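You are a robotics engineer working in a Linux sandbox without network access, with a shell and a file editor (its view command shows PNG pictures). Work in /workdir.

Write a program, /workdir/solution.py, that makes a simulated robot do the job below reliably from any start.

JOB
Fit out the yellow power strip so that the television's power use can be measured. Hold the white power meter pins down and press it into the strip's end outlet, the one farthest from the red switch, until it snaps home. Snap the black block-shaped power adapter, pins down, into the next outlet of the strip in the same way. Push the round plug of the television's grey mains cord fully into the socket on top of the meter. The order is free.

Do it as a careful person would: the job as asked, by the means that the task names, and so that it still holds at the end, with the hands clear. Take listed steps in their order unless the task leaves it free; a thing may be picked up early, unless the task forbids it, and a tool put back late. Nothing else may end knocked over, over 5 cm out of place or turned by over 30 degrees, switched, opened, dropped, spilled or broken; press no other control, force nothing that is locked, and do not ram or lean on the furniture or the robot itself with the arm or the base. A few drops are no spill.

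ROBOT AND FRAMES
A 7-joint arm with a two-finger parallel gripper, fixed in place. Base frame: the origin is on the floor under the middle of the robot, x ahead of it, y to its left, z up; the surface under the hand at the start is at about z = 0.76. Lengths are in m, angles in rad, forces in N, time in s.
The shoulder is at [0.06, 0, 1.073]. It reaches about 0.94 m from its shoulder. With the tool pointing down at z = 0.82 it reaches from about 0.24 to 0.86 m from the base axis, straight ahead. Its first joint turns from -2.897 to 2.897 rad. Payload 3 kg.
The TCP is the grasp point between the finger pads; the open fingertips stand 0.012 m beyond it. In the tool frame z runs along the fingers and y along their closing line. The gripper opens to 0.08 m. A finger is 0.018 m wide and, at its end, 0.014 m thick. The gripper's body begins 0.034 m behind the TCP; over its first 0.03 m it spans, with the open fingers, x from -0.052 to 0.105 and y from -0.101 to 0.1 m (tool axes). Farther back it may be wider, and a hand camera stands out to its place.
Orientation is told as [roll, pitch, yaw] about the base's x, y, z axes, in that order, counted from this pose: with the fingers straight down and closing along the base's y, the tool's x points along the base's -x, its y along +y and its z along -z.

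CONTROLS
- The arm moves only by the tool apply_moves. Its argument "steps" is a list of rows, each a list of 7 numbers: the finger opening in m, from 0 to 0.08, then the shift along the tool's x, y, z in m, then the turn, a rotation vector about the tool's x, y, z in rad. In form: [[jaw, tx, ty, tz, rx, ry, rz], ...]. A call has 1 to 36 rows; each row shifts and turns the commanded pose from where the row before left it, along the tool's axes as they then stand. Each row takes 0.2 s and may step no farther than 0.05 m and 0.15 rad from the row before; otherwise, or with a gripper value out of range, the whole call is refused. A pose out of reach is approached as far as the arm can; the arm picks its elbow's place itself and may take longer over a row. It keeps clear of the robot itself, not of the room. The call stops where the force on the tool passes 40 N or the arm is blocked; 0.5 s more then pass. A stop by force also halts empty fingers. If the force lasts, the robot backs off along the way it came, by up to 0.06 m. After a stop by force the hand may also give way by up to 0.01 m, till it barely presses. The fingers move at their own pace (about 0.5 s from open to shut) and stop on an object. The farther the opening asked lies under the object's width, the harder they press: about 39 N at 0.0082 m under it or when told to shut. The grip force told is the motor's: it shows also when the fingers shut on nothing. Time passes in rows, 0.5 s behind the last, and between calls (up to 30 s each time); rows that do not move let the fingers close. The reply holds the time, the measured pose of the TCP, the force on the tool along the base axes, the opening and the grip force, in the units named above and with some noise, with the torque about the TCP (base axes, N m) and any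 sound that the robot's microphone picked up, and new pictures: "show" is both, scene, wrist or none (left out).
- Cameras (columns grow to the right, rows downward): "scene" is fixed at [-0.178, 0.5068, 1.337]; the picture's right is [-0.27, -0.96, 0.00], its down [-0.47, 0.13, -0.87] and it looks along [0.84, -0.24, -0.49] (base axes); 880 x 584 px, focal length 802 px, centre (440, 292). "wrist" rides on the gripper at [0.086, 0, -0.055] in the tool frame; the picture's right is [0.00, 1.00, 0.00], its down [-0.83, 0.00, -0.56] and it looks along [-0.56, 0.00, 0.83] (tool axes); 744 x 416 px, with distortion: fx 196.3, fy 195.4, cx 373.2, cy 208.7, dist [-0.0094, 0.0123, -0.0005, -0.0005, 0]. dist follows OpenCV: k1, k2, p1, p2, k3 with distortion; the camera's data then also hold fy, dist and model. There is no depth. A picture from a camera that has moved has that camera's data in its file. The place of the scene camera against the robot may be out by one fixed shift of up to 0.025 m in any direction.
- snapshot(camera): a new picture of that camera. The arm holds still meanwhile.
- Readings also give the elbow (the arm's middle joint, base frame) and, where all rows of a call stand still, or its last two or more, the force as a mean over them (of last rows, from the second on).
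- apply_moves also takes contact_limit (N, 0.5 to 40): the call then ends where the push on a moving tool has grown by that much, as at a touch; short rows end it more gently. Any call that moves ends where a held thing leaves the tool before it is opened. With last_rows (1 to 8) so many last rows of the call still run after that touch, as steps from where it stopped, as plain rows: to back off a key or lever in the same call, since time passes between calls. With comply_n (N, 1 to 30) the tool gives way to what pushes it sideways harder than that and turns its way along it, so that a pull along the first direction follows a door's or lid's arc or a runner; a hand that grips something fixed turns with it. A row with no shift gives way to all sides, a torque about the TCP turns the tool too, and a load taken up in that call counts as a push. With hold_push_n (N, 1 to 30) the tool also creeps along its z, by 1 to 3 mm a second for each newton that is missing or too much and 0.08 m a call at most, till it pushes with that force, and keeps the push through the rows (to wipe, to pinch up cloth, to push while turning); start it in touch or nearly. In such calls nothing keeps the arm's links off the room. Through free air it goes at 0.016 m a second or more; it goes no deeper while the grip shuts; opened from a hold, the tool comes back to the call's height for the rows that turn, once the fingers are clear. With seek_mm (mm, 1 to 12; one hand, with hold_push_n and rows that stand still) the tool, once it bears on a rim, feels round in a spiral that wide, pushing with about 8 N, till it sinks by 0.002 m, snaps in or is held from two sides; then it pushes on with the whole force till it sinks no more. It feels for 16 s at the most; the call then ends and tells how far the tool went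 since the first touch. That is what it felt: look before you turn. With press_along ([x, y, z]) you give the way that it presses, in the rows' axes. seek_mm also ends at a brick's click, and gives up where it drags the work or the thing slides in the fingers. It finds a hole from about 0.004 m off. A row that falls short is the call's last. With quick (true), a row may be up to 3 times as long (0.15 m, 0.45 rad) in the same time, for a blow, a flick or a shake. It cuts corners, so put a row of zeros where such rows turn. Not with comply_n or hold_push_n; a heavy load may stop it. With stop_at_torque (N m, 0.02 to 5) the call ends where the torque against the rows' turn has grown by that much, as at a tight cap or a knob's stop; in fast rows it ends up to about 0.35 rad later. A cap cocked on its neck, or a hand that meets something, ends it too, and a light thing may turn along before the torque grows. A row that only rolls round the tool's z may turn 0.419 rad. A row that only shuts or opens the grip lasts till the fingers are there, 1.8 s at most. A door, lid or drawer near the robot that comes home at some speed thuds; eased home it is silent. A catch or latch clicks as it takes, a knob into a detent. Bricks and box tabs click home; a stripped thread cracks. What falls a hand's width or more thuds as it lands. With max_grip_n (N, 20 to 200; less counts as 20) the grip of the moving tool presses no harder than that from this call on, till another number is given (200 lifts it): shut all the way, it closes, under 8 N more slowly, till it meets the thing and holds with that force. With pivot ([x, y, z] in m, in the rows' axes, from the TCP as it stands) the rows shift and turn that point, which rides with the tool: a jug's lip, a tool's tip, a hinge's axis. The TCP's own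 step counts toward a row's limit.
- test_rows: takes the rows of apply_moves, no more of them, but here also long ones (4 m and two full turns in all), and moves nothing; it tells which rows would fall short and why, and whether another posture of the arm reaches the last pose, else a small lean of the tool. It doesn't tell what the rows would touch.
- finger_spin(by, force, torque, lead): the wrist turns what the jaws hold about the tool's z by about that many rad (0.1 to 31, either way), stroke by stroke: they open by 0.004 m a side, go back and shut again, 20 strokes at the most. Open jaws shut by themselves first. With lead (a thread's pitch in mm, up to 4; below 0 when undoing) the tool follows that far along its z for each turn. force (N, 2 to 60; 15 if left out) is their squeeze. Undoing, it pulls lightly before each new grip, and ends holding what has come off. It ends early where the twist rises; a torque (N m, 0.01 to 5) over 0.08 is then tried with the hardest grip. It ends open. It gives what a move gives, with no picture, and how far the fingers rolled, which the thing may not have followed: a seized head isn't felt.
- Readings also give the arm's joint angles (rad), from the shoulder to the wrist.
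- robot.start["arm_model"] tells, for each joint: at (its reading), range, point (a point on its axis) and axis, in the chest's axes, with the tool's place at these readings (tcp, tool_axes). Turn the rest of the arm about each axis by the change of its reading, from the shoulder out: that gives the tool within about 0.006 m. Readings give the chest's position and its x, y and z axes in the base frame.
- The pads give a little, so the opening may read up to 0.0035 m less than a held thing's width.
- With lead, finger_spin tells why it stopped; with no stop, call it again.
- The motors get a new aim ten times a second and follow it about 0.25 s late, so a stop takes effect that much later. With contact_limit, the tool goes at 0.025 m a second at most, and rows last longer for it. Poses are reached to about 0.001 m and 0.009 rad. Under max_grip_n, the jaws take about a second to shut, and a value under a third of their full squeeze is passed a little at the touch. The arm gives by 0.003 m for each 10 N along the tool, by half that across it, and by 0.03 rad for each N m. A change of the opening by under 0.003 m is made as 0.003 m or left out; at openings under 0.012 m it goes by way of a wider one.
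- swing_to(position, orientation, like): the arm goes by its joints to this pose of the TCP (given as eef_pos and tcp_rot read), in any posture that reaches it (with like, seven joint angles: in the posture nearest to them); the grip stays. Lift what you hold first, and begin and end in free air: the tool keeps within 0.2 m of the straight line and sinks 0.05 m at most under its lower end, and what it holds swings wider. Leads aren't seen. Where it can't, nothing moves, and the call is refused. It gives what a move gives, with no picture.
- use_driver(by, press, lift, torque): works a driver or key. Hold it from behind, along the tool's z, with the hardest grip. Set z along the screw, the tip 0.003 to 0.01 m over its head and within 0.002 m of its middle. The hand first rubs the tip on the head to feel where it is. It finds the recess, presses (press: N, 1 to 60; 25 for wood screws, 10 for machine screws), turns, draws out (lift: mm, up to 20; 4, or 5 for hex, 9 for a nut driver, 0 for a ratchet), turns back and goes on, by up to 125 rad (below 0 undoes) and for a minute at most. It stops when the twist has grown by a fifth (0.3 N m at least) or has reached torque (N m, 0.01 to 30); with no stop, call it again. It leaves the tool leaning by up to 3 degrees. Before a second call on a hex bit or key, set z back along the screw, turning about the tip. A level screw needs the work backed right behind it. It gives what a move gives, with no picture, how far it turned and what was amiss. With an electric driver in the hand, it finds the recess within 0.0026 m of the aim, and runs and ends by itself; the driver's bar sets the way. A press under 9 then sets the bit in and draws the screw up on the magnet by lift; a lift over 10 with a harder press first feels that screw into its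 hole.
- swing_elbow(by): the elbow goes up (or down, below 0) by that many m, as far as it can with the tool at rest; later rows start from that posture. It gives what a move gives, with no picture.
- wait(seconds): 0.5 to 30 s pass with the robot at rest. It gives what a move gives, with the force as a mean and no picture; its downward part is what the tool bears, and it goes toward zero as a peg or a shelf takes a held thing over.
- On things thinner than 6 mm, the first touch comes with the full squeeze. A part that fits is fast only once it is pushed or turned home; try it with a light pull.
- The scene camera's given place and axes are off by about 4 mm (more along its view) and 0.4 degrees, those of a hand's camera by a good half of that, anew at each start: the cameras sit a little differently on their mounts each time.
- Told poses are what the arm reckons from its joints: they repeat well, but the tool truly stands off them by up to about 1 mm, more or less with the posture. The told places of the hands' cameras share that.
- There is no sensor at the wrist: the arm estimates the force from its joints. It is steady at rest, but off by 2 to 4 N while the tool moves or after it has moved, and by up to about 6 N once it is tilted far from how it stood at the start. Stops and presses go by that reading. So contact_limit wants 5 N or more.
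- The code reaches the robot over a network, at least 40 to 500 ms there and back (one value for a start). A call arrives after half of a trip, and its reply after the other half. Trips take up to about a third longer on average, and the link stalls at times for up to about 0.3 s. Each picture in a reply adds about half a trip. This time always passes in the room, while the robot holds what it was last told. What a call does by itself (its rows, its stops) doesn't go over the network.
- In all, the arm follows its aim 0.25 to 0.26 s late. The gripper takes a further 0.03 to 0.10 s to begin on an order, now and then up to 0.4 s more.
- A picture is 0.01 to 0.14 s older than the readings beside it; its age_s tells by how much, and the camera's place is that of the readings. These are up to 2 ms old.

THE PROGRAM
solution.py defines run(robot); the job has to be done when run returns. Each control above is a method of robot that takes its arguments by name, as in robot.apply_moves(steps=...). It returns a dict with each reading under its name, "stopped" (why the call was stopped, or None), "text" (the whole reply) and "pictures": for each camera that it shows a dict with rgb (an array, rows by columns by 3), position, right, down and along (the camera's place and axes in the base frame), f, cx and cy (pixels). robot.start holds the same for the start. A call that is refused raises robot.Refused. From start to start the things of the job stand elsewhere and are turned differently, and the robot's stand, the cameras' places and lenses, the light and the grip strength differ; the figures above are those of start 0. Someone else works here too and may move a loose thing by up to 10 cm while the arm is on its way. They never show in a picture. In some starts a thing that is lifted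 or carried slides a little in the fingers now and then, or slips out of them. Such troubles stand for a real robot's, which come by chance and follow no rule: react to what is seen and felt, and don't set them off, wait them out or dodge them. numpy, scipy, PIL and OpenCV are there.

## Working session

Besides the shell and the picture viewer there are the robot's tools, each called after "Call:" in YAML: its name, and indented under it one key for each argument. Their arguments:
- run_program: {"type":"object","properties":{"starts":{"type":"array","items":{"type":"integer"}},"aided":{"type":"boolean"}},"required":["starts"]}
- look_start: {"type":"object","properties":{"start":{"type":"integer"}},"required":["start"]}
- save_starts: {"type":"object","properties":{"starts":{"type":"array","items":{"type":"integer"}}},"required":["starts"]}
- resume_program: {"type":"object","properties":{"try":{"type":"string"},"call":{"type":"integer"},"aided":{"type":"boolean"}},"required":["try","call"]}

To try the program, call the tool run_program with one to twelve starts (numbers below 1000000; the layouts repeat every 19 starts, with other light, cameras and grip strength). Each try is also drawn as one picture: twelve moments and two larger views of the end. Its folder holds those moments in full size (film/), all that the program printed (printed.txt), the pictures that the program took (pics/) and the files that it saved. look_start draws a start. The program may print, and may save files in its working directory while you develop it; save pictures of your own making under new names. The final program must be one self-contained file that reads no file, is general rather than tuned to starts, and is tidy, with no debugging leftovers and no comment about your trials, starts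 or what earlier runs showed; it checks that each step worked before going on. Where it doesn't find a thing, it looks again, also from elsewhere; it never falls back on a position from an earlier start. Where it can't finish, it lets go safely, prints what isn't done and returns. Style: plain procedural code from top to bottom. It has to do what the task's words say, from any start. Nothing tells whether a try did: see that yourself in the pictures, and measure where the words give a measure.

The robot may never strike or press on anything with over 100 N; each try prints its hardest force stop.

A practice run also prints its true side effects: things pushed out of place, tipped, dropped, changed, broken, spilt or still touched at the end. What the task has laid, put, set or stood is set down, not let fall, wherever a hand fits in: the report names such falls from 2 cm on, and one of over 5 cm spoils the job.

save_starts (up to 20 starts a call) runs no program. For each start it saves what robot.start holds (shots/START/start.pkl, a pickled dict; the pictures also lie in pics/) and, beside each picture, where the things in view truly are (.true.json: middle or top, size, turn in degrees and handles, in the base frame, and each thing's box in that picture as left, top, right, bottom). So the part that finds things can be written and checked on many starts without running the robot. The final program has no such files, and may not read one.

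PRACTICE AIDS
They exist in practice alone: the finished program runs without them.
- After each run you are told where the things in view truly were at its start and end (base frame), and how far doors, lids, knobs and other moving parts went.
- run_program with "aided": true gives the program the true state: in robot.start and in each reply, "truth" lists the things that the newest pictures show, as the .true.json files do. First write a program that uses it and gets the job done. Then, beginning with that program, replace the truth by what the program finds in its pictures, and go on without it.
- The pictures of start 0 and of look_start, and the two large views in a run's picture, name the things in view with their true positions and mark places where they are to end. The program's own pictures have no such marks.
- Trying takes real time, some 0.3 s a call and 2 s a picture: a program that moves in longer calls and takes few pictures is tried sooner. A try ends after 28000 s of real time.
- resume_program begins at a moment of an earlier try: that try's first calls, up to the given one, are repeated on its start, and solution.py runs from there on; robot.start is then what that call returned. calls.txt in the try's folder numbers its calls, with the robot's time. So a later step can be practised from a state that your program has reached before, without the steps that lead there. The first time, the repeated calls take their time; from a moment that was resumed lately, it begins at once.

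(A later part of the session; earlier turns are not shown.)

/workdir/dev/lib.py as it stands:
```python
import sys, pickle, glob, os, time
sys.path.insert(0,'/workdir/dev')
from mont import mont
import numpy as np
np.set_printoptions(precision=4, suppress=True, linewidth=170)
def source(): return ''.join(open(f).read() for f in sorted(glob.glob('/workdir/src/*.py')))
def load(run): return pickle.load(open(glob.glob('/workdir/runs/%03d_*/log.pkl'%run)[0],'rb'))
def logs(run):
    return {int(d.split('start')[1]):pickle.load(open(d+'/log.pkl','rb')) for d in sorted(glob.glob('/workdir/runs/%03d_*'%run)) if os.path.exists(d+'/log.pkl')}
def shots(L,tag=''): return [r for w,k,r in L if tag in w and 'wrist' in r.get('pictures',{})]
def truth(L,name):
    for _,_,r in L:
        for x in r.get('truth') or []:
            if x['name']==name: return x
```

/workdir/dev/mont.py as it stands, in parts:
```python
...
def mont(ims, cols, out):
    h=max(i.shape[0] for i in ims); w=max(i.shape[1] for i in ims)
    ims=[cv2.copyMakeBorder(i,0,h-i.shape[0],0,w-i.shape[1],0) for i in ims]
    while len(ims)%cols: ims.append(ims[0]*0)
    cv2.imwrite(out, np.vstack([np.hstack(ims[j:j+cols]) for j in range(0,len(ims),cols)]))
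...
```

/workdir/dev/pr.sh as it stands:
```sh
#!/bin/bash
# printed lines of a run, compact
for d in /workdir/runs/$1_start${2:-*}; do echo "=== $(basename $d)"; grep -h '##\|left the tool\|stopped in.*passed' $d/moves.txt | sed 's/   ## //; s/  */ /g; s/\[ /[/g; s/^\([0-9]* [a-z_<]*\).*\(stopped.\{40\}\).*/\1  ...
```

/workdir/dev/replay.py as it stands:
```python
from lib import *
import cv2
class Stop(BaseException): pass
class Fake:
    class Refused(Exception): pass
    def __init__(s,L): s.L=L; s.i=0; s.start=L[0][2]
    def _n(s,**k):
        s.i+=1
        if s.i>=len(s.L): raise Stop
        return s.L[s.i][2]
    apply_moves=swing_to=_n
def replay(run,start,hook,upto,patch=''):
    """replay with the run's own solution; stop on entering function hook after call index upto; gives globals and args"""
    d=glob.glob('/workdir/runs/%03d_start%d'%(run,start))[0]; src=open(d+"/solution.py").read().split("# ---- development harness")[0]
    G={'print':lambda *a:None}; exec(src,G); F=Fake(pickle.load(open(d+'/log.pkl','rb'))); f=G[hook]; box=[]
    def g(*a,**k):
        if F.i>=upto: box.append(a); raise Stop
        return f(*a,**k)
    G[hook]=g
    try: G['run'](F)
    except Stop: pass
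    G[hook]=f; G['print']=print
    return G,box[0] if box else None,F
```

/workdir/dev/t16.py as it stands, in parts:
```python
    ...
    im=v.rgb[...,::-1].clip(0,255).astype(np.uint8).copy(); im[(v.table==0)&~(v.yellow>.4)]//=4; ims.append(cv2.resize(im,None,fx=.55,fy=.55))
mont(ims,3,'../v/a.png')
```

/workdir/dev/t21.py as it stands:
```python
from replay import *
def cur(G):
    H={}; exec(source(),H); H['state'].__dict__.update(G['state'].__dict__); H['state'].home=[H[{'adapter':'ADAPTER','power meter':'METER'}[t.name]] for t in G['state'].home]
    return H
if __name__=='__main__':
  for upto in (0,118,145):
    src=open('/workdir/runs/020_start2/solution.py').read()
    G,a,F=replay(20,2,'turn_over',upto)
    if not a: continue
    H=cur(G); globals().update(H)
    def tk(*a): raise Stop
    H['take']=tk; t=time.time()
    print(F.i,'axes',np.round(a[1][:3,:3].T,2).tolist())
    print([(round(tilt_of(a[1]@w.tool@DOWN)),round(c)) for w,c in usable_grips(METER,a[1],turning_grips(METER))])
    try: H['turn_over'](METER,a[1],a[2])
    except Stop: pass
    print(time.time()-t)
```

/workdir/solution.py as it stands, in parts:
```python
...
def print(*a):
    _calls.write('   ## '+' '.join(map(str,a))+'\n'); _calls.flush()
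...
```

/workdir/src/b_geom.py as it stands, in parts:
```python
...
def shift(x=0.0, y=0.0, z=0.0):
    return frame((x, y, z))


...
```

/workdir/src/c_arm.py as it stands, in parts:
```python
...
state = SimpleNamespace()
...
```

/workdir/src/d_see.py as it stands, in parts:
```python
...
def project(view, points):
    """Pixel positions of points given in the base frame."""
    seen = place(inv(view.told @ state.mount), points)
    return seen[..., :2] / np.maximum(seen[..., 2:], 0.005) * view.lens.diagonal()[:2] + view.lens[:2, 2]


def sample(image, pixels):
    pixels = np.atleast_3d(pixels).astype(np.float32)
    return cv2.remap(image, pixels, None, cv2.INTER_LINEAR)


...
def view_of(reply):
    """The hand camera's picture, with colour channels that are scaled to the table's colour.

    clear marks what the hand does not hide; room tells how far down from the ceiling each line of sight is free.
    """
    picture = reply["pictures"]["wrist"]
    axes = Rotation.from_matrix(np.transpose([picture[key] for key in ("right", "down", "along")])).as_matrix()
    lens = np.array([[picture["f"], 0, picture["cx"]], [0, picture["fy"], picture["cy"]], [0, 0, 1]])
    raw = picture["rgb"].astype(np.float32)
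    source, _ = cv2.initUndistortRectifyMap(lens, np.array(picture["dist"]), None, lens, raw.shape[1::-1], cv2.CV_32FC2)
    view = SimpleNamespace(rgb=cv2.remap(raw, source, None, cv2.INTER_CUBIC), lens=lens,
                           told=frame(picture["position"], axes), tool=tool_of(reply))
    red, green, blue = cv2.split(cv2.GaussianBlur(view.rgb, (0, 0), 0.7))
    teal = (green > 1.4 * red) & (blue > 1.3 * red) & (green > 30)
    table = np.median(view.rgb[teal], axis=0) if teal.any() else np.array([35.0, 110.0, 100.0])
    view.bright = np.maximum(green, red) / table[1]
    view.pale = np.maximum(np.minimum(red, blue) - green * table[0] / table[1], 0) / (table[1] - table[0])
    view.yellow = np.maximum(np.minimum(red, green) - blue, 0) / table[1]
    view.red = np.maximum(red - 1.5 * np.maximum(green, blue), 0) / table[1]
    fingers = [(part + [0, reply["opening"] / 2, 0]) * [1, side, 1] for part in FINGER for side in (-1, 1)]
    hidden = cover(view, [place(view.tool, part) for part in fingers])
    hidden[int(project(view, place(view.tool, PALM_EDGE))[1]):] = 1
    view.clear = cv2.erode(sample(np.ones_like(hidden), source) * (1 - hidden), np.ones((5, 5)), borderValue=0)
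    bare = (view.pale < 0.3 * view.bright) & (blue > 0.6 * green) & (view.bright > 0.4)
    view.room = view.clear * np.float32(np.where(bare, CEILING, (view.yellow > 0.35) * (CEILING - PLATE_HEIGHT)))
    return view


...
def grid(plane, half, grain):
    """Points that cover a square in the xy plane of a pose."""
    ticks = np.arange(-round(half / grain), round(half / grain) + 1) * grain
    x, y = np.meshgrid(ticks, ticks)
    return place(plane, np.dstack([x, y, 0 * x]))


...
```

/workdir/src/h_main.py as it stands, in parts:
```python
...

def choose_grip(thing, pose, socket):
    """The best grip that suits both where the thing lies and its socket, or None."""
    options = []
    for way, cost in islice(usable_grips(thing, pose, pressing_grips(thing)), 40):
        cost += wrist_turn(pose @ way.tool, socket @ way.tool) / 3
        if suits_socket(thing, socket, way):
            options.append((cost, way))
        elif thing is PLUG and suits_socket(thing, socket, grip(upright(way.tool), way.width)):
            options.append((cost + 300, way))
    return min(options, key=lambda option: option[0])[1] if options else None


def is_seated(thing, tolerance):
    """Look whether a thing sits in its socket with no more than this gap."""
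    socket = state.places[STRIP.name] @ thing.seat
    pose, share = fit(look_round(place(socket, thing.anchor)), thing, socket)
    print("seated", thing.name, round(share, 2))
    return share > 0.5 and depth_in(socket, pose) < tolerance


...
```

Call:
run_program:
  starts: [6,7]

```text
start 6: the program ran to its end; ended at 647 s after 381 calls; force stops 0; side effects: none; picture: runs/023_start6/film.png
truly, at the start (base frame, m): second board outlet middle [0.457, 0.535, 0.794], turned -33.0 degrees; right board outlet middle [0.565, 0.465, 0.794], turned -33.0 degrees; television plug middle [0.54, 0.331, 0.783], turned 62.0 degrees; meter outlet middle [0.391, 0.301, 0.82], turned -52.0 degrees; power adapter middle [0.343, 0.471, 0.791], turned -45.0 degrees; meter mode key middle [0.366, 0.365, 0.804], slid to -0.0 (shut 0.0, open 0.001); meter reset key middle [0.381, 0.346, 0.81], slid to -0.0 (shut 0.0, open 0.001); power board switch middle [0.312, 0.628, 0.796], turned to 12.0 degrees (shut -12.0, open 12.0); power meter middle [0.374, 0.323, 0.782], turned -52.0 degrees; power board middle [0.443, 0.544, 0.777], turned -33.0 degrees; coiled av lead middle [0.409, 0.773, 0.806], turned -53.0 degrees
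truly, at the end (base frame, m): right board outlet middle [0.565, 0.463, 0.794], turned -33.0 degrees; television plug middle [0.553, 0.334, 0.78], turned 49.0 degrees; meter outlet middle [0.523, 0.414, 0.82], turned -33.0 degrees; meter reset key middle [0.498, 0.453, 0.81], slid to -0.0 (shut 0.0, open 0.001); meter mode key middle [0.479, 0.466, 0.804], slid to -0.0 (shut 0.0, open 0.001); power meter middle [0.499, 0.43, 0.782], turned -33.0 degrees; power adapter middle [0.456, 0.53, 0.811], turned -33.0 degrees; power board middle [0.444, 0.542, 0.777], turned -33.0 degrees; gamepad plug middle [0.72, 0.486, 0.791], turned -91.0 degrees; power board switch middle [0.313, 0.626, 0.796], turned to 12.0 degrees (shut -12.0, open 12.0); gamepad cord middle [0.737, 0.56, 0.767]; console reset button middle [0.826, 0.367, 0.831], slid to -0.0 (shut 0.0, open 0.003); phono plug middle [0.683, 0.701, 0.765], turned -36.0 degrees; game cartridge middle [0.865, 0.439, 0.828], turned -91.0 degrees; sixteen-bit game console middle [0.855, 0.439, 0.794], turned -91.0 degrees; adapter cord middle [0.748, 0.667, 0.771]
truly, parts that move: meter mode key slides from 0 (shut) to 1 (open) mm: -0 at the start, -0 to -0 on the way, -0 at the end; meter reset key slides from 0 (shut) to 1 (open) mm: -0 at the start, -0 to -0 on the way, -0 at the end; power board switch turns from -12 (shut) to 12 (open) degrees: 12 at the start, 12 to 12 on the way, 12 at the end; console power switch slides from 0 (shut) to 12 (open) mm: 12 at the start, 12 to 12 on the way, 12 at the end; console reset button slides from 0 (shut) to 3 (open) mm: -0 at the start, -0 to -0 on the way, -0 at the end; universal remote louder key slides from 0 (shut) to 1 (open) mm: -0 at the start, -0 to -0 on the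 way, -0 at the end

start 7: the program ran to its end; ended at 1108 s after 617 calls; force stops 2, the hardest at 42 N; side effects: power board was pushed out of place; picture: runs/023_start7/film.png
truly, at the start (base frame, m): second board outlet middle [0.493, 0.57, 0.794], turned -33.0 degrees; right board outlet middle [0.6, 0.5, 0.794], turned -33.0 degrees; television plug middle [0.601, 0.347, 0.783], turned 63.0 degrees; meter outlet middle [0.427, 0.337, 0.82], turned -52.0 degrees; power adapter middle [0.379, 0.506, 0.791], turned -45.0 degrees; meter mode key middle [0.402, 0.4, 0.804], slid to -0.0 (shut 0.0, open 0.001); power board switch middle [0.347, 0.664, 0.796], turned to 12.0 degrees (shut -12.0, open 12.0); meter reset key middle [0.416, 0.382, 0.81], slid to -0.0 (shut 0.0, open 0.001); power meter middle [0.409, 0.359, 0.782], turned -52.0 degrees
truly, at the end (base frame, m): television plug middle [0.615, 0.344, 0.783], turned 62.0 degrees; meter outlet middle [0.646, 0.577, 0.838], turned -20.0 degrees; meter reset key middle [0.612, 0.61, 0.84], slid to -0.0 (shut 0.0, open 0.001); meter mode key middle [0.59, 0.619, 0.84], slid to -0.0 (shut 0.0, open 0.001); power meter middle [0.612, 0.59, 0.809], turned -20.0 degrees; power adapter middle [0.522, 0.619, 0.811], turned -20.0 degrees; power board middle [0.507, 0.627, 0.777], turned -20.0 degrees; gamepad plug middle [0.756, 0.521, 0.791], turned -91.0 degrees; gamepad cord middle [0.777, 0.605, 0.767]; phono plug middle [0.718, 0.736, 0.765], turned -35.0 degrees; phono plug middle [0.731, 0.75, 0.765], turned -27.0 degrees; adapter cord middle [0.781, 0.712, 0.771]; universal remote louder key middle [0.753, 0.794, 0.779], slid to -0.0 (shut 0.0, open 0.001); universal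 remote mute key middle [0.737, 0.806, 0.779], slid to -0.0 (shut 0.0, open 0.001); universal remote right key middle [0.767, 0.786, 0.779], slid to -0.0 (shut 0.0, open 0.001); universal remote av key middle [0.781, 0.778, 0.779], slid to -0.0 (shut 0.0, open 0.001)
truly, parts that move: meter mode key slides from 0 (shut) to 1 (open) mm: -0 at the start, -0 to -0 on the way, -0 at the end; power board switch turns from -12 (shut) to 12 (open) degrees: 12 at the start, 12 to 12 on the way, 12 at the end; meter reset key slides from 0 (shut) to 1 (open) mm: -0 at the start, -0 to -0 on the way, -0 at the end; console power switch slides from 0 (shut) to 12 (open) mm: 12 at the start, 12 to 12 on the way, 12 at the end; console reset button slides from 0 (shut) to 3 (open) mm: -0 at the start, -0 to -0 on the way, -0 at the end; universal remote mute key slides from 0 (shut) to 1 (open) mm: -0 at the start, -0 to -0 on the way, -0 at the end; universal remote louder key slides from 0 (shut) to 1 (open) mm: -0 at the start, -0 to -0 on the way, -0 at the end; universal remote av key slides from 0 (shut) to 1 (open) mm: -0 at the start, -0 to -0 on the way, -0 at the end
```

```bash
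cd /workdir; dev/pr.sh 023 '*' 'signs\|side view\|depth\|transport \[\|unmoved\|afresh: dropped\|adapter' | cut -c1-150
```

```text
=== 023_start6
held 0.97 [-0.6 0. 0.8 -0. 0.5 0. ]
socket [0.2 -0.1 0. 0. 0. 0. ]
held 0.97 [-0. 0.2 -0.3 0.2 -1.2 -0.3]
touch 16.1
seek [1.9 -2.5 5.9 0.5 0.6 -0.3] it sank and bears again, or is held from t
press 32 snap 0.4 [-1.6, 1.5, 1.3]
inspect power meter 0.98 [0.373 0.324 0.793] 15 -0.017
take power meter yaw 128.0 lean 15 theta 0 crowd 0
DROP y -0.055 roll 0
inspect power meter 0.94 [0.498 0.43 0.794] 165 -0.002
Starting afresh: there is no way to take hold of the power meter.
inspect power meter 0.89 [0.498 0.43 0.794] 165 -0.002
Starting afresh: there is no way to take hold of the power meter.
inspect power meter 0.87 [0.498 0.43 0.794] 165 -0.002
Starting afresh: there is no way to take hold of the power meter.
inspect power meter 0.88 [0.498 0.43 0.794] 165 -0.002
Starting afresh: there is no way to take hold of the power meter.
inspect power meter 0.88 [0.498 0.43 0.793] 15 -0.002
Starting afresh: there is no way to take hold of the power meter.
inspect power meter 0.87 [0.498 0.43 0.794] 165 -0.002
Starting afresh: there is no way to take hold of the power meter.
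inspect power meter 0.87 [0.498 0.43 0.793] 15 -0.002
Starting afresh: there is no way to take hold of the power meter.
inspect power meter 0.88 [0.498 0.43 0.794] 165 -0.002
Starting afresh: there is no way to take hold of the power meter.
inspect power meter 0.88 [0.498 0.43 0.793] 15 -0.002
Starting afresh: there is no way to take hold of the power meter.
inspect power meter 0.88 [0.498 0.43 0.793] 15 -0.002
Starting afresh: there is no way to take hold of the power meter.
inspect power meter 0.89 [0.498 0.43 0.793] 15 -0.002
Starting afresh: there is no way to take hold of the power meter.
inspect power meter 0.88 [0.498 0.43 0.794] 165 -0.002
Starting afresh: there is no way to take hold of the power meter.
inspect power meter 0.9 [0.498 0.43 0.793] 15 -0.002
Starting afresh: there is no way to take hold of the power meter.
inspect power meter 0.9 [0.498 0.43 0.793] 15 -0.002
Starting afresh: there is no way to take hold of the power meter.
inspect power meter 0.88 [0.498 0.43 0.793] 15 -0.017
Starting afresh: there is no way to take hold of the power meter.
inspect power meter 0.89 [0.498 0.43 0.794] 165 -0.002
Starting afresh: there is no way to take hold of the power meter.
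inspect power meter 0.91 [0.498 0.43 0.793] 15 -0.002
Starting afresh: there is no way to take hold of the power meter.
inspect power meter 0.88 [0.498 0.43 0.794] 165 -0.002
Starting afresh: there is no way to take hold of the power meter.
inspect power meter 0.89 [0.498 0.43 0.794] 165 -0.002
Starting afresh: there is no way to take hold of the power meter.
DONE False
=== 023_start7
held 1.0 [-0.4 -0.6 0.7 -0.1 -0.5 -0.2]
socket False
held 0.93 [-4.6 0.1 -20.4 -0.6 0.5 1.1]
touch 15.1
seek [-0.1 0.4 14.8 0.4 0.2 0.3] 
held 0.89 [-0.3 -0.1 0.7 0.1 1. -0.5]
touch 15.5
seek [0.8 -1.1 15.4 0.1 0. 0. ] 
held 0.9 [0.4 0.1 -0.3 0.2 0.1 -0.3]
touch 15.3
seek [0.5 0.9 15.1 0.3 0.1 0.2] 
held 0.98 [-0.3 -0.5 1.1 -0.1 -1.1 -0.2]
socket [-0.1 -0. 0. 0. 0. 0. ]
held 0.88 [0.1 -0. -0.3 -0.1 0.2 -0. ]
touch 12.0
seek [0.2 0.1 6.5 0.5 0.2 -0.2] it sank and bears again, or is held from t
press 32 snap 0.8 [-6.1, -7.3, 24.6]
inspect power meter 1.0 [0.408 0.361 0.792] 165 -0.002
take power meter yaw 128.0 lean 15 theta 0 crowd 0
DROP y -0.053 roll 0
inspect power meter 0.91 [0.584 0.485 0.79 ] 90 -0.0
tip up 90
inspect power meter 0.85 [0.594 0.496 0.79 ] 90 -0.0
Starting afresh: there is no way to take hold of the power meter.
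inspect power meter 0.86 [0.595 0.497 0.79 ] 90 -0.0
tip up 90
inspect power meter 0.84 [0.602 0.483 0.79 ] 90 -0.001
turn over 488 90 -> 50 [0.517 0.469 0.77 ] lean 40
take power meter yaw 153.0 lean 0 theta 90 crowd 0
inspect power meter 0.85 [0.496 0.482 0.79 ] 90 -0.001
tip up 90
inspect power meter 0.97 [0.554 0.455 0.791] 14 -0.003
inspect power meter 1.0 [0.554 0.455 0.791] 15 -0.002
take power meter yaw 59.0 lean 33 theta 18 crowd 40
305 transport<drop<advance<plug_in stopped in row 24: the held thing left the tool
Starting afresh: the power meter is not between the fingers.
inspect power meter 0.97 [0.555 0.494 0.791] 15 -0.003
take power meter yaw 114.0 lean 33 theta 18 crowd 50
DROP y -0.052 roll 0
inspect power meter 0.92 [0.578 0.492 0.79 ] 90 -0.001
inspect power meter 0.83 [0.578 0.492 0.79 ] 90 -0.0
turn over 477 90 -> 50 [0.528 0.457 0.77 ] lean 41
take power meter yaw -22.0 lean 11 theta 90 crowd 0
Starting afresh: the power meter is not between the fingers.
inspect power meter 0.85 [0.578 0.491 0.79 ] 90 -0.001
tip up 90
inspect power meter 0.91 [0.584 0.501 0.79 ] 90 -0.0
turn over 480 90 -> 50 [0.524 0.461 0.77 ] lean 41
take power meter yaw 160.0 lean 11 theta 90 crowd 0
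inspect power meter 0.88 [0.502 0.462 0.79 ] 90 -0.001
tip up 90
inspect power meter 0.86 [0.516 0.463 0.79 ] 89 -0.001
turn over 460 89 -> 50 [0.516 0.463 0.77 ] lean 41
take power meter yaw 90.0 lean 11 theta 90 crowd 0
inspect power meter 0.84 [0.492 0.466 0.79 ] 90 -0.0
tip up 90
inspect power meter 0.99 [0.552 0.475 0.791] 15 -0.002
inspect power meter 0.99 [0.552 0.475 0.791] 15 -0.003
take power meter yaw 96.0 lean 33 theta 18 crowd 38
Starting afresh: the power meter could not be carried on.
inspect power meter 0.99 [0.551 0.475 0.791] 15 -0.003
take power meter yaw 96.0 lean 33 theta 18 crowd 44
555 move<carry<transport<approach<insert stopped in row 1: the force on the tool passed 
Starting afresh: the power meter could not be carried on.
559 move<carry<transport<set_down<put_back stopped in row 1: the force on the tool passed 
While putting it back: the power meter could not be carried on.
inspect power meter 1.0 [0.551 0.476 0.791] 15 -0.017
take power meter yaw 95.0 lean 33 theta 18 crowd 45
held 0.96 [-0.8 0.8 -0.4 -0.2 0.8 0.2]
socket False
held 0.96 [0.3 -0.1 0.4 -0.1 0.2 0.1]
touch 8.9
press 32 snap 0.2 [-3.0, -4.8, 21.9]
seated power meter 0.92
DONE True
```

```bash
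cd /workdir/dev; cat > t23.py <<'EOF'
from replay import *
run,st=int(sys.argv[1]),int(sys.argv[2])
d='/workdir/runs/%03d_start%d'%(run,st); src=open(d+'/solution.py').read().split('# ---- development harness')[0]
G={'print':lambda *a:None}; exec(src,G); F=Fake(pickle.load(open(d+'/log.pkl','rb'))); f=G['find']
def g(t):
    p=f(t)
    if t.name=='power strip': print(F.i,np.round(p[:2,3],3),round(G['heading'](p[:3,0]),1))
    if F.i>int(sys.argv[3]): raise Stop
    return p
G['find']=g
try: G['run'](F)
except Stop: pass
EOF
python3 t23.py 23 7 330; sed -n 50,92p ../runs/023_start7/moves.txt | cut -c1-175
```

```text
21 [0.6   0.501] -33.1
91 [0.628 0.546] -25.8
147 [0.631 0.549] -25.3
172 [0.634 0.556] -24.0
188 [0.634 0.556] -23.9
203 [0.634 0.557] -23.9
225 [0.64 0.57] -21.4
252 [0.64 0.57] -21.4
274 [0.641 0.57 ] -21.3
310 [0.641 0.573] -21.0
336 [0.642 0.573] -20.8
43 transport<approach<insert<advance<plug_in {} n8 | t79 p[0.4453, 0.4797, 0.8069] r[ 0.1  0.2 56.7] F[-1.2, 1.5, -3.2] op0.0478 q[ 0.85  0.6   0.04  1.95 -0.04  0.59 -0.07]  
44 move<carry<transport<approach<insert {} n1 | t80 p[0.4454, 0.4798, 0.8082] r[ 0.   0.2 56.6] F[-0.9, 0.9, -3.8] op0.0478 q[ 0.85  0.6   0.04  1.96 -0.04  0.6  -0.07]  
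45 look<approach<insert<advance {'show': 'wrist'} n1 | t80 p[0.4454, 0.4798, 0.8081] r[ 0.   0.2 56.6] F[-0.8, 0.9, -3.8] op0.0478 q[ 0.85  0.6   0.04  1.96 -0.04  0.6  -0.07]
   ## held 1.0 [-0.4 -0.6  0.7 -0.1 -0.5 -0.2]
   ## transport [13, 11, 14, 14, 27, 31, 42, 46, 49, 49, 49]
46 transport<approach<insert<advance<plug_in {} n12 | t84 p[0.4913, 0.5695, 0.8451] r[ 0.3 -0.6 57.2] F[-0.9, -1.5, -3.2] op0.0483 q[ 0.87  0.78  0.06  1.51 -0.05  0.85 -0.05]
47 move<carry<transport<approach<insert {} n1 | t84 p[0.4914, 0.5695, 0.8417] r[ 0.3 -0.6 57.2] F[-0.2, -0.8, -2.6] op0.0483 q[ 0.87  0.78  0.06  1.51 -0.05  0.84 -0.05]  
48 look<approach<insert<advance {'show': 'wrist'} n1 | t85 p[0.4914, 0.5695, 0.8419] r[ 0.3 -0.6 57.2] F[-0.3, -0.8, -2.7] op0.0483 q[ 0.87  0.78  0.06  1.51 -0.05  0.84 -0.05
   ## socket False
49 look<insert<advance<plug_in {'show': 'wrist'} n1 | t86 p[0.4914, 0.5695, 0.8418] r[ 0.3 -0.6 57.2] F[-0.2, -0.8, -2.6] op0.0483 q[ 0.87  0.78  0.06  1.51 -0.05  0.84 -0.05]
   ## held 0.93 [ -4.6   0.1 -20.4  -0.6   0.5   1.1]
50 move<carry<insert<advance<plug_in {} n2 | t87 p[0.4949, 0.5726, 0.8606] r[ 0.5  0.1 56.7] F[-0.8, -1.4, -4.4] op0.0483 q[ 0.87  0.77  0.06  1.47 -0.04  0.9  -0.05]  
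51 move<carry<feel_in<insert<advance {} n1 | t88 p[0.4935, 0.5727, 0.8541] r[ 0.6  0.  55.8] F[-0.8, -1.2, -2.7] op0.0483 q[ 0.87  0.78  0.06  1.48 -0.04  0.89 -0.03]  
52 move<carry<feel_in<insert<advance {} n1 | t89 p[0.495, 0.5729, 0.8546] r[ 0.6  0.1 55.9] F[-0.8, -1.3, -3.7] op0.0483 q[ 0.87  0.78  0.06  1.47 -0.04  0.89 -0.04]  
53 move<carry<feel_in<insert<advance {} n1 | t90 p[0.4938, 0.5727, 0.8549] r[ 0.6  0.  56.4] F[-0.8, -0.8, -4.0] op0.0483 q[ 0.87  0.78  0.06  1.48 -0.04  0.89 -0.04]  
54 lower<feel_in<insert<advance<plug_in {'contact_limit': 6} n6 | t92 p[0.4941, 0.5726, 0.8496] r[ 0.6  0.  56.4] F[-1.2, -0.3, -2.5] op0.0483 q[ 0.87  0.79  0.06  1.47 -0.04 
   ## touch 15.1
55 feel_in<insert<advance<plug_in {'hold_push_n': 12, 'seek_mm': 4} n3 | t109 p[0.4945, 0.573, 0.8493] r[ 0.9 -0.3 56.4] F[-2.2, 1.1, 4.0] op0.0481 q[ 0.86  0.79  0.08  1.48 -
   ## seek [-0.1  0.4 14.8  0.4  0.2  0.3] 
56 bear<insert<advance<plug_in {} n1 | t110 p[0.4945, 0.5729, 0.8493] r[ 0.9 -0.3 56.4] F[-2.3, 1.1, 3.9] op0.0481 q[ 0.86  0.79  0.08  1.48 -0.05  0.87 -0.04]  
57 move<carry<insert<advance<plug_in {} n2 | t111 p[0.4946, 0.5716, 0.8575] r[ 0.9 -0.3 56.4] F[-0.4, 0.1, -3.3] op0.0481 q[ 0.86  0.77  0.08  1.48 -0.05  0.88 -0.04]  
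58 move<carry<insert<advance<plug_in {} n1 | t111 p[0.4947, 0.5732, 0.8614] r[ 0.9 -0.3 56.4] F[0.0, -0.1, -3.0] op0.0481 q[ 0.86  0.77  0.08  1.48 -0.05  0.89 -0.04]  
59 look<insert<advance<plug_in {'show': 'wrist'} n1 | t112 p[0.4948, 0.5731, 0.8612] r[ 0.9 -0.3 56.4] F[-0.1, -0.2, -2.9] op0.0481 q[ 0.86  0.77  0.08  1.48 -0.05  0.89 -0.04
   ## held 0.89 [-0.3 -0.1  0.7  0.1  1.  -0.5]
60 move<carry<insert<advance<plug_in {} n1 | t113 p[0.4949, 0.5733, 0.8604] r[ 0.4  1.1 56.4] F[-0.5, 0.5, -2.8] op0.0481 q[ 0.87  0.78  0.07  1.44 -0.06  0.93 -0.03]  
61 move<carry<feel_in<insert<advance {} n1 | t114 p[0.4941, 0.573, 0.8538] r[ 0.4  1.1 56.4] F[-0.6, 0.2, -1.9] op0.0481 q[ 0.87  0.79  0.07  1.45 -0.06  0.92 -0.03]  
62 lower<feel_in<insert<advance<plug_in {'contact_limit': 6} n6 | t116 p[0.4942, 0.5732, 0.8494] r[ 0.4  1.2 56.4] F[0.5, -0.7, -1.5] op0.0481 q[ 0.87  0.8   0.07  1.45 -0.06 
   ## touch 15.5
63 feel_in<insert<advance<plug_in {'hold_push_n': 12, 'seek_mm': 4} n3 | t133 p[0.4946, 0.5716, 0.8493] r[ 0.6  0.9 56.6] F[0.1, 0.6, 5.3] op0.0481 q[ 0.85  0.8   0.08  1.46 -
   ## seek [ 0.8 -1.1 15.4  0.1  0.   0. ] 
64 bear<insert<advance<plug_in {} n1 | t134 p[0.4945, 0.5716, 0.8493] r[ 0.6  0.9 56.6] F[0.0, 0.7, 5.4] op0.0481 q[ 0.85  0.8   0.08  1.46 -0.06  0.91 -0.04]  
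65 move<carry<insert<advance<plug_in {} n2 | t135 p[0.4939, 0.5708, 0.8561] r[ 0.6  0.9 56.6] F[-0.4, 1.0, -2.7] op0.0481 q[ 0.85  0.78  0.09  1.46 -0.06  0.92 -0.04]  
66 move<carry<insert<advance<plug_in {} n1 | t136 p[0.4939, 0.5718, 0.8616] r[ 0.6  0.9 56.6] F[-0.3, 0.4, -3.1] op0.0481 q[ 0.85  0.78  0.09  1.46 -0.06  0.92 -0.04]  
67 look<insert<advance<plug_in {'show': 'wrist'} n1 | t136 p[0.494, 0.5718, 0.8614] r[ 0.6  0.9 56.6] F[-0.2, 0.6, -2.8] op0.0481 q[ 0.85  0.78  0.09  1.46 -0.06  0.92 -0.04] 
   ## held 0.9 [ 0.4  0.1 -0.3  0.2  0.1 -0.3]
68 move<carry<insert<advance<plug_in {} n1 | t138 p[0.4951, 0.5732, 0.8605] r[ 0.3  1.2 56.6] F[-0.2, 0.4, -1.7] op0.0481 q[ 0.86  0.78  0.08  1.44 -0.07  0.94 -0.03]  
69 move<carry<feel_in<insert<advance {} n1 | t138 p[0.4938, 0.5721, 0.8548] r[ 0.6  0.8 57.1] F[-0.3, -0.2, -2.3] op0.0481 q[ 0.85  0.79  0.09  1.46 -0.07  0.91 -0.04]  
70 move<carry<feel_in<insert<advance {} n1 | t139 p[0.4948, 0.5727, 0.8533] r[ 0.3  1.2 56.6] F[-1.1, 0.3, -2.4] op0.0481 q[ 0.86  0.8   0.08  1.45 -0.07  0.92 -0.03]  
71 move<carry<feel_in<insert<advance {} n1 | t140 p[0.4938, 0.5736, 0.8542] r[ 0.5  0.9 57.1] F[-1.6, 0.6, -2.5] op0.0481 q[ 0.85  0.79  0.09  1.45 -0.07  0.92 -0.04]  
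72 lower<feel_in<insert<advance<plug_in {'contact_limit': 6} n6 | t142 p[0.4943, 0.5733, 0.8494] r[ 0.6  0.8 57.1] F[-1.7, 0.5, -2.1] op0.0481 q[ 0.85  0.8   0.09  1.45 -0.07 
   ## touch 15.3
73 feel_in<insert<advance<plug_in {'hold_push_n': 12, 'seek_mm': 4} n3 | t159 p[0.4952, 0.573, 0.8492] r[ 0.6  0.7 57. ] F[0.0, 3.6, 3.7] op0.0481 q[ 0.84  0.8   0.1   1.45 -0
   ## seek [ 0.5  0.9 15.1  0.3  0.1  0.2] 
```

View /workdir/runs/023_start7/film.png

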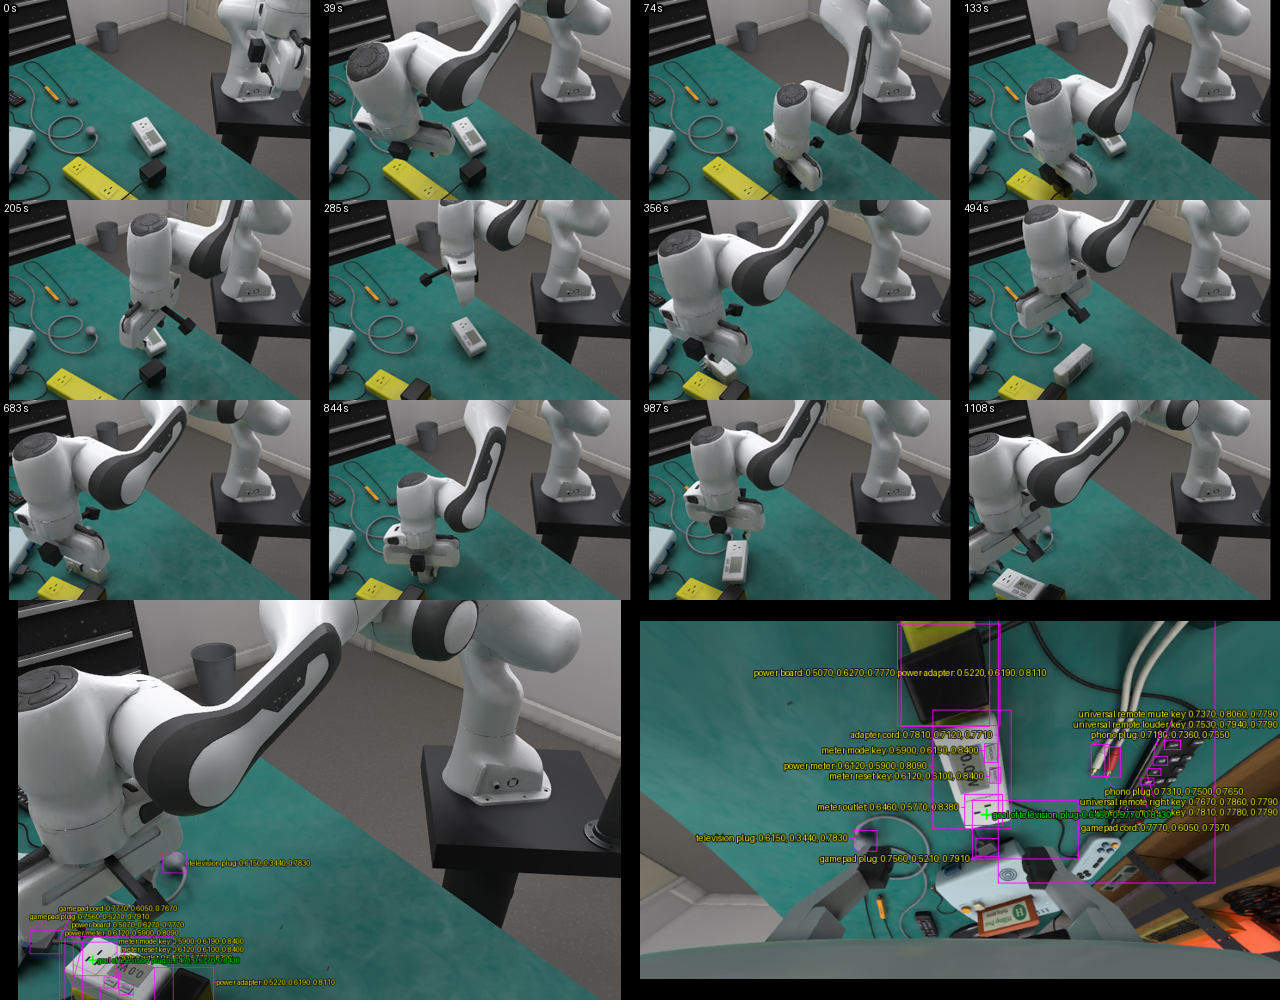

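```bash
cd /workdir; awk '$1>=512 && $1<=521 || $1>=552 && $1<=562 || /## transport/ && f {print} $1==512{f=1} $1==521{f=0} $1==552{f=1} $1==562{f=0}' runs/023_start7/moves.txt | grep -v '## [^t]' | cut -c1-230 | tail -32
```

```text
512 move<travel<take<advance<plug_in {} n1 | t939 p[0.5517, 0.4749, 0.9604] r[ -0.3   0.2 -39.1] F[-0.6, 0.4, 0.0] op0.08 q[ 0.78  0.52 -0.01  1.62  0.01  1.    1.45]  
513 travel<take<advance<plug_in {} n0 | t942 p[0.5544, 0.448, 0.9602] r[ 0.5 32.5 96.3] F[-0.5, 0.1, -3.6] op0.08 q[ 0.83  0.74  0.04  1.24 -0.43  1.58 -0.72]  
514 move<travel<take<advance<plug_in {} n2 | t944 p[0.5558, 0.448, 0.873] r[ 0.5 32.6 96.3] F[-1.2, 1.2, -1.3] op0.08 q[ 0.84  0.85  0.01  1.28 -0.41  1.44 -0.68]  
515 look<take<advance<plug_in {'show': 'wrist'} n1 | t944 p[0.5559, 0.448, 0.8734] r[ 0.4 32.5 96.3] F[-1.1, 1.2, -0.8] op0.08 q[ 0.84  0.85  0.01  1.28 -0.41  1.43 -0.68]  
516 move<take<advance<plug_in {'contact_limit': 10} n2 | t948 p[0.5551, 0.448, 0.8034] r[ 0.4 32.5 96.3] F[-1.0, 1.2, 0.1] op0.08 q[ 0.84  0.96  0.01  1.27 -0.42  1.34 -0.65]  
517 look<take<advance<plug_in {'show': 'wrist'} n1 | t949 p[0.555, 0.448, 0.8035] r[ 0.4 32.5 96.3] F[-1.1, 1.2, 0.2] op0.08 q[ 0.84  0.96  0.01  1.27 -0.42  1.34 -0.64]  
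518 set_jaw<take<advance<plug_in {} n4 | t950 p[0.555, 0.448, 0.8035] r[ 0.4 32.5 96.3] F[-1.0, 1.2, 0.0] op0.0598 q[ 0.84  0.96  0.01  1.27 -0.42  1.34 -0.64]  
   ## transport [-2, 17, 18, 13, 13, 15, 17, 19, 14, 14, 14, 15, 15, 15, 15, 15, 16, 16, 20, 25, 28, 32]
519 transport<drop<advance<plug_in {} n22 | t956 p[0.6098, 0.5179, 0.8407] r[ 32.9  30.2 172. ] F[-0.9, 0.2, -3.1] op0.0598 q[ 0.94  1.4  -0.01  0.44 -0.68  1.64 -1.83]  
520 move<carry<transport<drop<advance {} n2 | t956 p[0.6097, 0.5187, 0.843] r[ 33.4  30.  172.9] F[-1.7, 1.3, -3.8] op0.0598 q[ 0.94  1.4  -0.03  0.45 -0.66  1.64 -1.85]  
521 move<carry<transport<drop<advance {} n2 | t958 p[0.6093, 0.5192, 0.8441] r[ 33.9  29.7 174. ] F[-1.7, 1.2, -3.3] op0.0598 q[ 0.96  1.44 -0.11  0.37 -0.58  1.66 -1.9 ]  
552 transport<approach<insert<drop<advance {} n20 | t1012 p[0.6138, 0.4841, 0.8251] r[  0.3  18.  160.6] F[-4.9, -2.0, 6.5] op0.0596 q[ 0.59  0.85  0.21  1.49 -0.64  0.77 -1.62]  
553 move<carry<transport<approach<insert {} n1 | t1013 p[0.6157, 0.4834, 0.825] r[ -0.1  17.8 160.1] F[-5.5, -2.9, 19.8] op0.0598 q[ 0.59  0.85  0.21  1.48 -0.64  0.77 -1.62]  
554 move<carry<transport<approach<insert {} n1 | t1014 p[0.6168, 0.4836, 0.823] r[ -0.8  18.6 159.8] F[-5.8, -4.4, 30.4] op0.0596 q[ 0.6   0.86  0.2   1.49 -0.65  0.74 -1.6 ]  
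555 move<carry<transport<approach<insert {} n1 | t1015 p[0.6178, 0.4846, 0.8228] r[ -0.9  18.4 160. ] F[-2.1, 0.2, 0.2] op0.0598 q[ 0.59  0.86  0.2   1.48 -0.65  0.74 -1.61] stopped in row 1: the force on the tool passed its limit
556 bear<put_back<plug_in {} n1 | t1016 p[0.6179, 0.4844, 0.8228] r[ -0.9  18.4 159.9] F[-1.2, 1.3, -0.2] op0.0596 q[ 0.59  0.86  0.2   1.48 -0.65  0.74 -1.61]  
   ## transport [19, 16, 16, 16, 16, 16, 16, 16, 16, 15, 16, 16, 16, 15, 11, 11, 16, 17, 19, 17]
557 transport<set_down<put_back<plug_in {} n19 | t1020 p[0.554, 0.4474, 0.8228] r[ 0.6 32.4 96.6] F[-1.0, 1.2, -2.1] op0.0596 q[ 0.83  0.92  0.03  1.29 -0.43  1.36 -0.65]  
558 move<carry<transport<set_down<put_back {} n1 | t1021 p[0.5543, 0.4482, 0.8229] r[ 0.4 32.4 96.1] F[-6.8, -3.5, 17.1] op0.0596 q[ 0.83  0.93  0.03  1.28 -0.43  1.37 -0.65]  
559 move<carry<transport<set_down<put_back {} n1 | t1022 p[0.5553, 0.4493, 0.8226] r[ 0.7 32.7 96.2] F[-2.5, -0.4, 0.2] op0.0596 q[ 0.83  0.94  0.03  1.26 -0.43  1.38 -0.65] stopped in row 1: the force on the tool passed its limit
560 move<put_back<plug_in {'contact_limit': 5} n25 | t1023 p[0.5551, 0.4493, 0.8226] r[ 0.6 32.7 96.2] F[-1.7, 0.0, -0.1] op0.0596 q[ 0.83  0.94  0.03  1.26 -0.43  1.38 -0.65] stopped in row 2: the force on the tool changed by as 
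561 set_jaw<let_go<put_back<plug_in {} n4 | t1025 p[0.5552, 0.4493, 0.8227] r[ 0.6 32.7 96.2] F[-1.0, 0.2, -1.2] op0.0796 q[ 0.83  0.94  0.03  1.26 -0.43  1.38 -0.65]  
562 move<let_go<put_back<plug_in {} n4 | t1026 p[0.5555, 0.448, 0.9022] r[ 0.6 32.7 96.2] F[-2.5, 1.5, -2.1] op0.0796 q[ 0.83  0.81  0.04  1.27 -0.43  1.49 -0.69]  
```

```bash
cd /workdir; grep 'set_jaw<take' runs/023_start7/moves.txt | cut -c1-140; cd dev; python3 - <<'EOF'
import os
os.system("grep 'look<take<turn_over' ../runs/023_start7/moves.txt | cut -d' ' -f1 | tr '\n' ' '")
EOF
```

```text
42 set_jaw<take<advance<plug_in {} n4 | t77 p[0.3797, 0.5073, 0.7951] r[-0.1 -0.8 44.9] F[-0.5, 0.0, -1.0] op0.0478 q[ 1.    0.59  0.    2.0
109 set_jaw<take<advance<plug_in {} n4 | t220 p[0.3794, 0.5086, 0.795] r[ 0.1 -1.  44.7] F[-0.5, 1.5, 1.0] op0.0478 q[ 1.01  0.59  0.    2.0
164 set_jaw<take<advance<plug_in {} n4 | t308 p[0.4258, 0.3394, 0.8041] r[  0.   14.9 128.1] F[-1.4, -0.1, -0.3] op0.0598 q[ 0.79  0.39 -0.0
243 set_jaw<take<turn_over<advance {} n4 | t461 p[0.5543, 0.5074, 0.8055] r[  0.   -0.1 152.8] F[0.2, -0.6, -0.4] op0.0389 q[ 0.8   0.83 -0.
304 set_jaw<take<advance<plug_in {} n4 | t570 p[0.5392, 0.4311, 0.8042] r[ 0.3 32.7 58.8] F[-1.5, 0.1, -0.2] op0.0598 q[ 0.75  1.02  0.04  1
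328 set_jaw<take<advance<plug_in {} n4 | t615 p[0.5662, 0.4687, 0.8038] r[  0.5  32.9 114.6] F[-1.6, 1.3, 0.5] op0.0598 q[ 0.87  0.95  0.01 
360 set_jaw<take<turn_over<advance {} n4 | t674 p[0.5912, 0.4861, 0.806] r[  0.1  11.5 -22.1] F[-1.3, 0.0, 1.4] op0.0439 q[0.69 0.92 0.02 1.
408 set_jaw<take<turn_over<advance {} n4 | t759 p[0.5332, 0.519, 0.806] r[ -0.2 -10.9 159.8] F[-0.3, 0.2, 0.3] op0.0389 q[ 0.75  0.86  0.06 
457 set_jaw<take<turn_over<advance {} n4 | t844 p[0.5153, 0.518, 0.8058] r[  0.7 -11.   90.3] F[-0.1, -0.8, -1.2] op0.0389 q[ 0.78  0.74  0.
518 set_jaw<take<advance<plug_in {} n4 | t950 p[0.555, 0.448, 0.8035] r[ 0.4 32.5 96.3] F[-1.0, 1.2, 0.0] op0.0598 q[ 0.84  0.96  0.01  1.27
551 set_jaw<take<advance<plug_in {} n4 | t1007 p[0.5543, 0.4471, 0.8032] r[ 0.3 32.7 96.2] F[-1.8, 0.0, 0.5] op0.0598 q[ 0.84  0.96  0.01  1
584 set_jaw<take<advance<plug_in {} n4 | t1062 p[0.5541, 0.4478, 0.8035] r[ 0.8 32.8 95.5] F[-0.8, 0.9, -1.0] op0.06 q[ 0.83  0.97  0.02  1.
240 242 357 359 405 407 454 456 
```

```bash
cd /workdir; python3 - <<'EOF'
import pickle
L=pickle.load(open('/workdir/runs/021_start3/log.pkl','rb'))
seen=set()
for _,_,r in L[::-1]:
    for x in r.get('truth') or []:
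        if ('meter' in x['name'] or 'board' in x['name']) and x['name'] not in seen: seen.add(x['name']); print({k:v for k,v in x.items() if k!='box'})
EOF
```

```text
{'name': 'second board outlet', 'centre': [0.492, 0.57, 0.794], 'size': [0.038, 0.038, 0.003], 'yaw': -33.0, 'tilt': 0, 'foot_top_z': [0.792, 0.795]}
{'name': 'right board outlet', 'centre': [0.599, 0.5, 0.794], 'size': [0.038, 0.038, 0.003], 'yaw': -33.0, 'tilt': 0, 'foot_top_z': [0.792, 0.795]}
{'name': 'meter outlet', 'centre': [0.602, 0.498, 0.838], 'size': [0.038, 0.038, 0.003], 'yaw': -33.0, 'tilt': 0, 'foot_top_z': [0.837, 0.84]}
{'name': 'meter reset key', 'centre': [0.576, 0.538, 0.84], 'moves': 'slides', 'axis': [0.0, 0.0, -1.0], 'now': -0.0, 'shut_open': [0.0, 0.001]}
{'name': 'meter mode key', 'centre': [0.556, 0.551, 0.84], 'moves': 'slides', 'axis': [0.0, 0.0, -1.0], 'now': -0.0, 'shut_open': [0.0, 0.001]}
{'name': 'power meter', 'centre': [0.571, 0.518, 0.809], 'size': [0.127, 0.06, 0.059], 'yaw': -33.0, 'tilt': 0, 'foot_top_z': [0.78, 0.839]}
{'name': 'power board', 'centre': [0.478, 0.579, 0.777], 'size': [0.36, 0.062, 0.034], 'yaw': -33.0, 'tilt': 0, 'foot_top_z': [0.76, 0.794]}
{'name': 'power board switch', 'centre': [0.347, 0.664, 0.796], 'moves': 'turns', 'axis': [0.84, -0.55, 0.0], 'pivot': [0.347, 0.665, 0.794], 'now': 12.0, 'shut_open': [-12.0, 12.0]}
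```

```bash
cd /workdir/dev; cat > t24.py <<'EOF'
from t21 import *
G,a,F=replay(21,3,'choose_grip',120); globals().update(G)
M=state.places['power strip']
vs=[v for v in state.views][:1]
L=F.L; rs=[r for w,k,r in L if 'is_seated' in w and 'pictures' in r and r['pictures']][3:6]
ims=[]
for r in rs[:2]:
    v=view_of(r); pts=grid(M@shift(-0.034,0,0.0435),0.07,0.0003)[110:-110]
    im=sample(v.rgb,project(v,pts)).clip(0,255).astype(np.uint8)[...,::-1].copy()
    for x in range(-100,40,10):
        c=int((x/1000+0.104)/0.0003); cv2.line(im,(c,0),(c,8),(0,0,255)); cv2.putText(im,str(x),(c-10,20),0,.3,(0,0,255))
    ims.append(im)
mont(ims,2,'../v/a.png')
EOF
python3 t24.py
```

```text
(no output)
```

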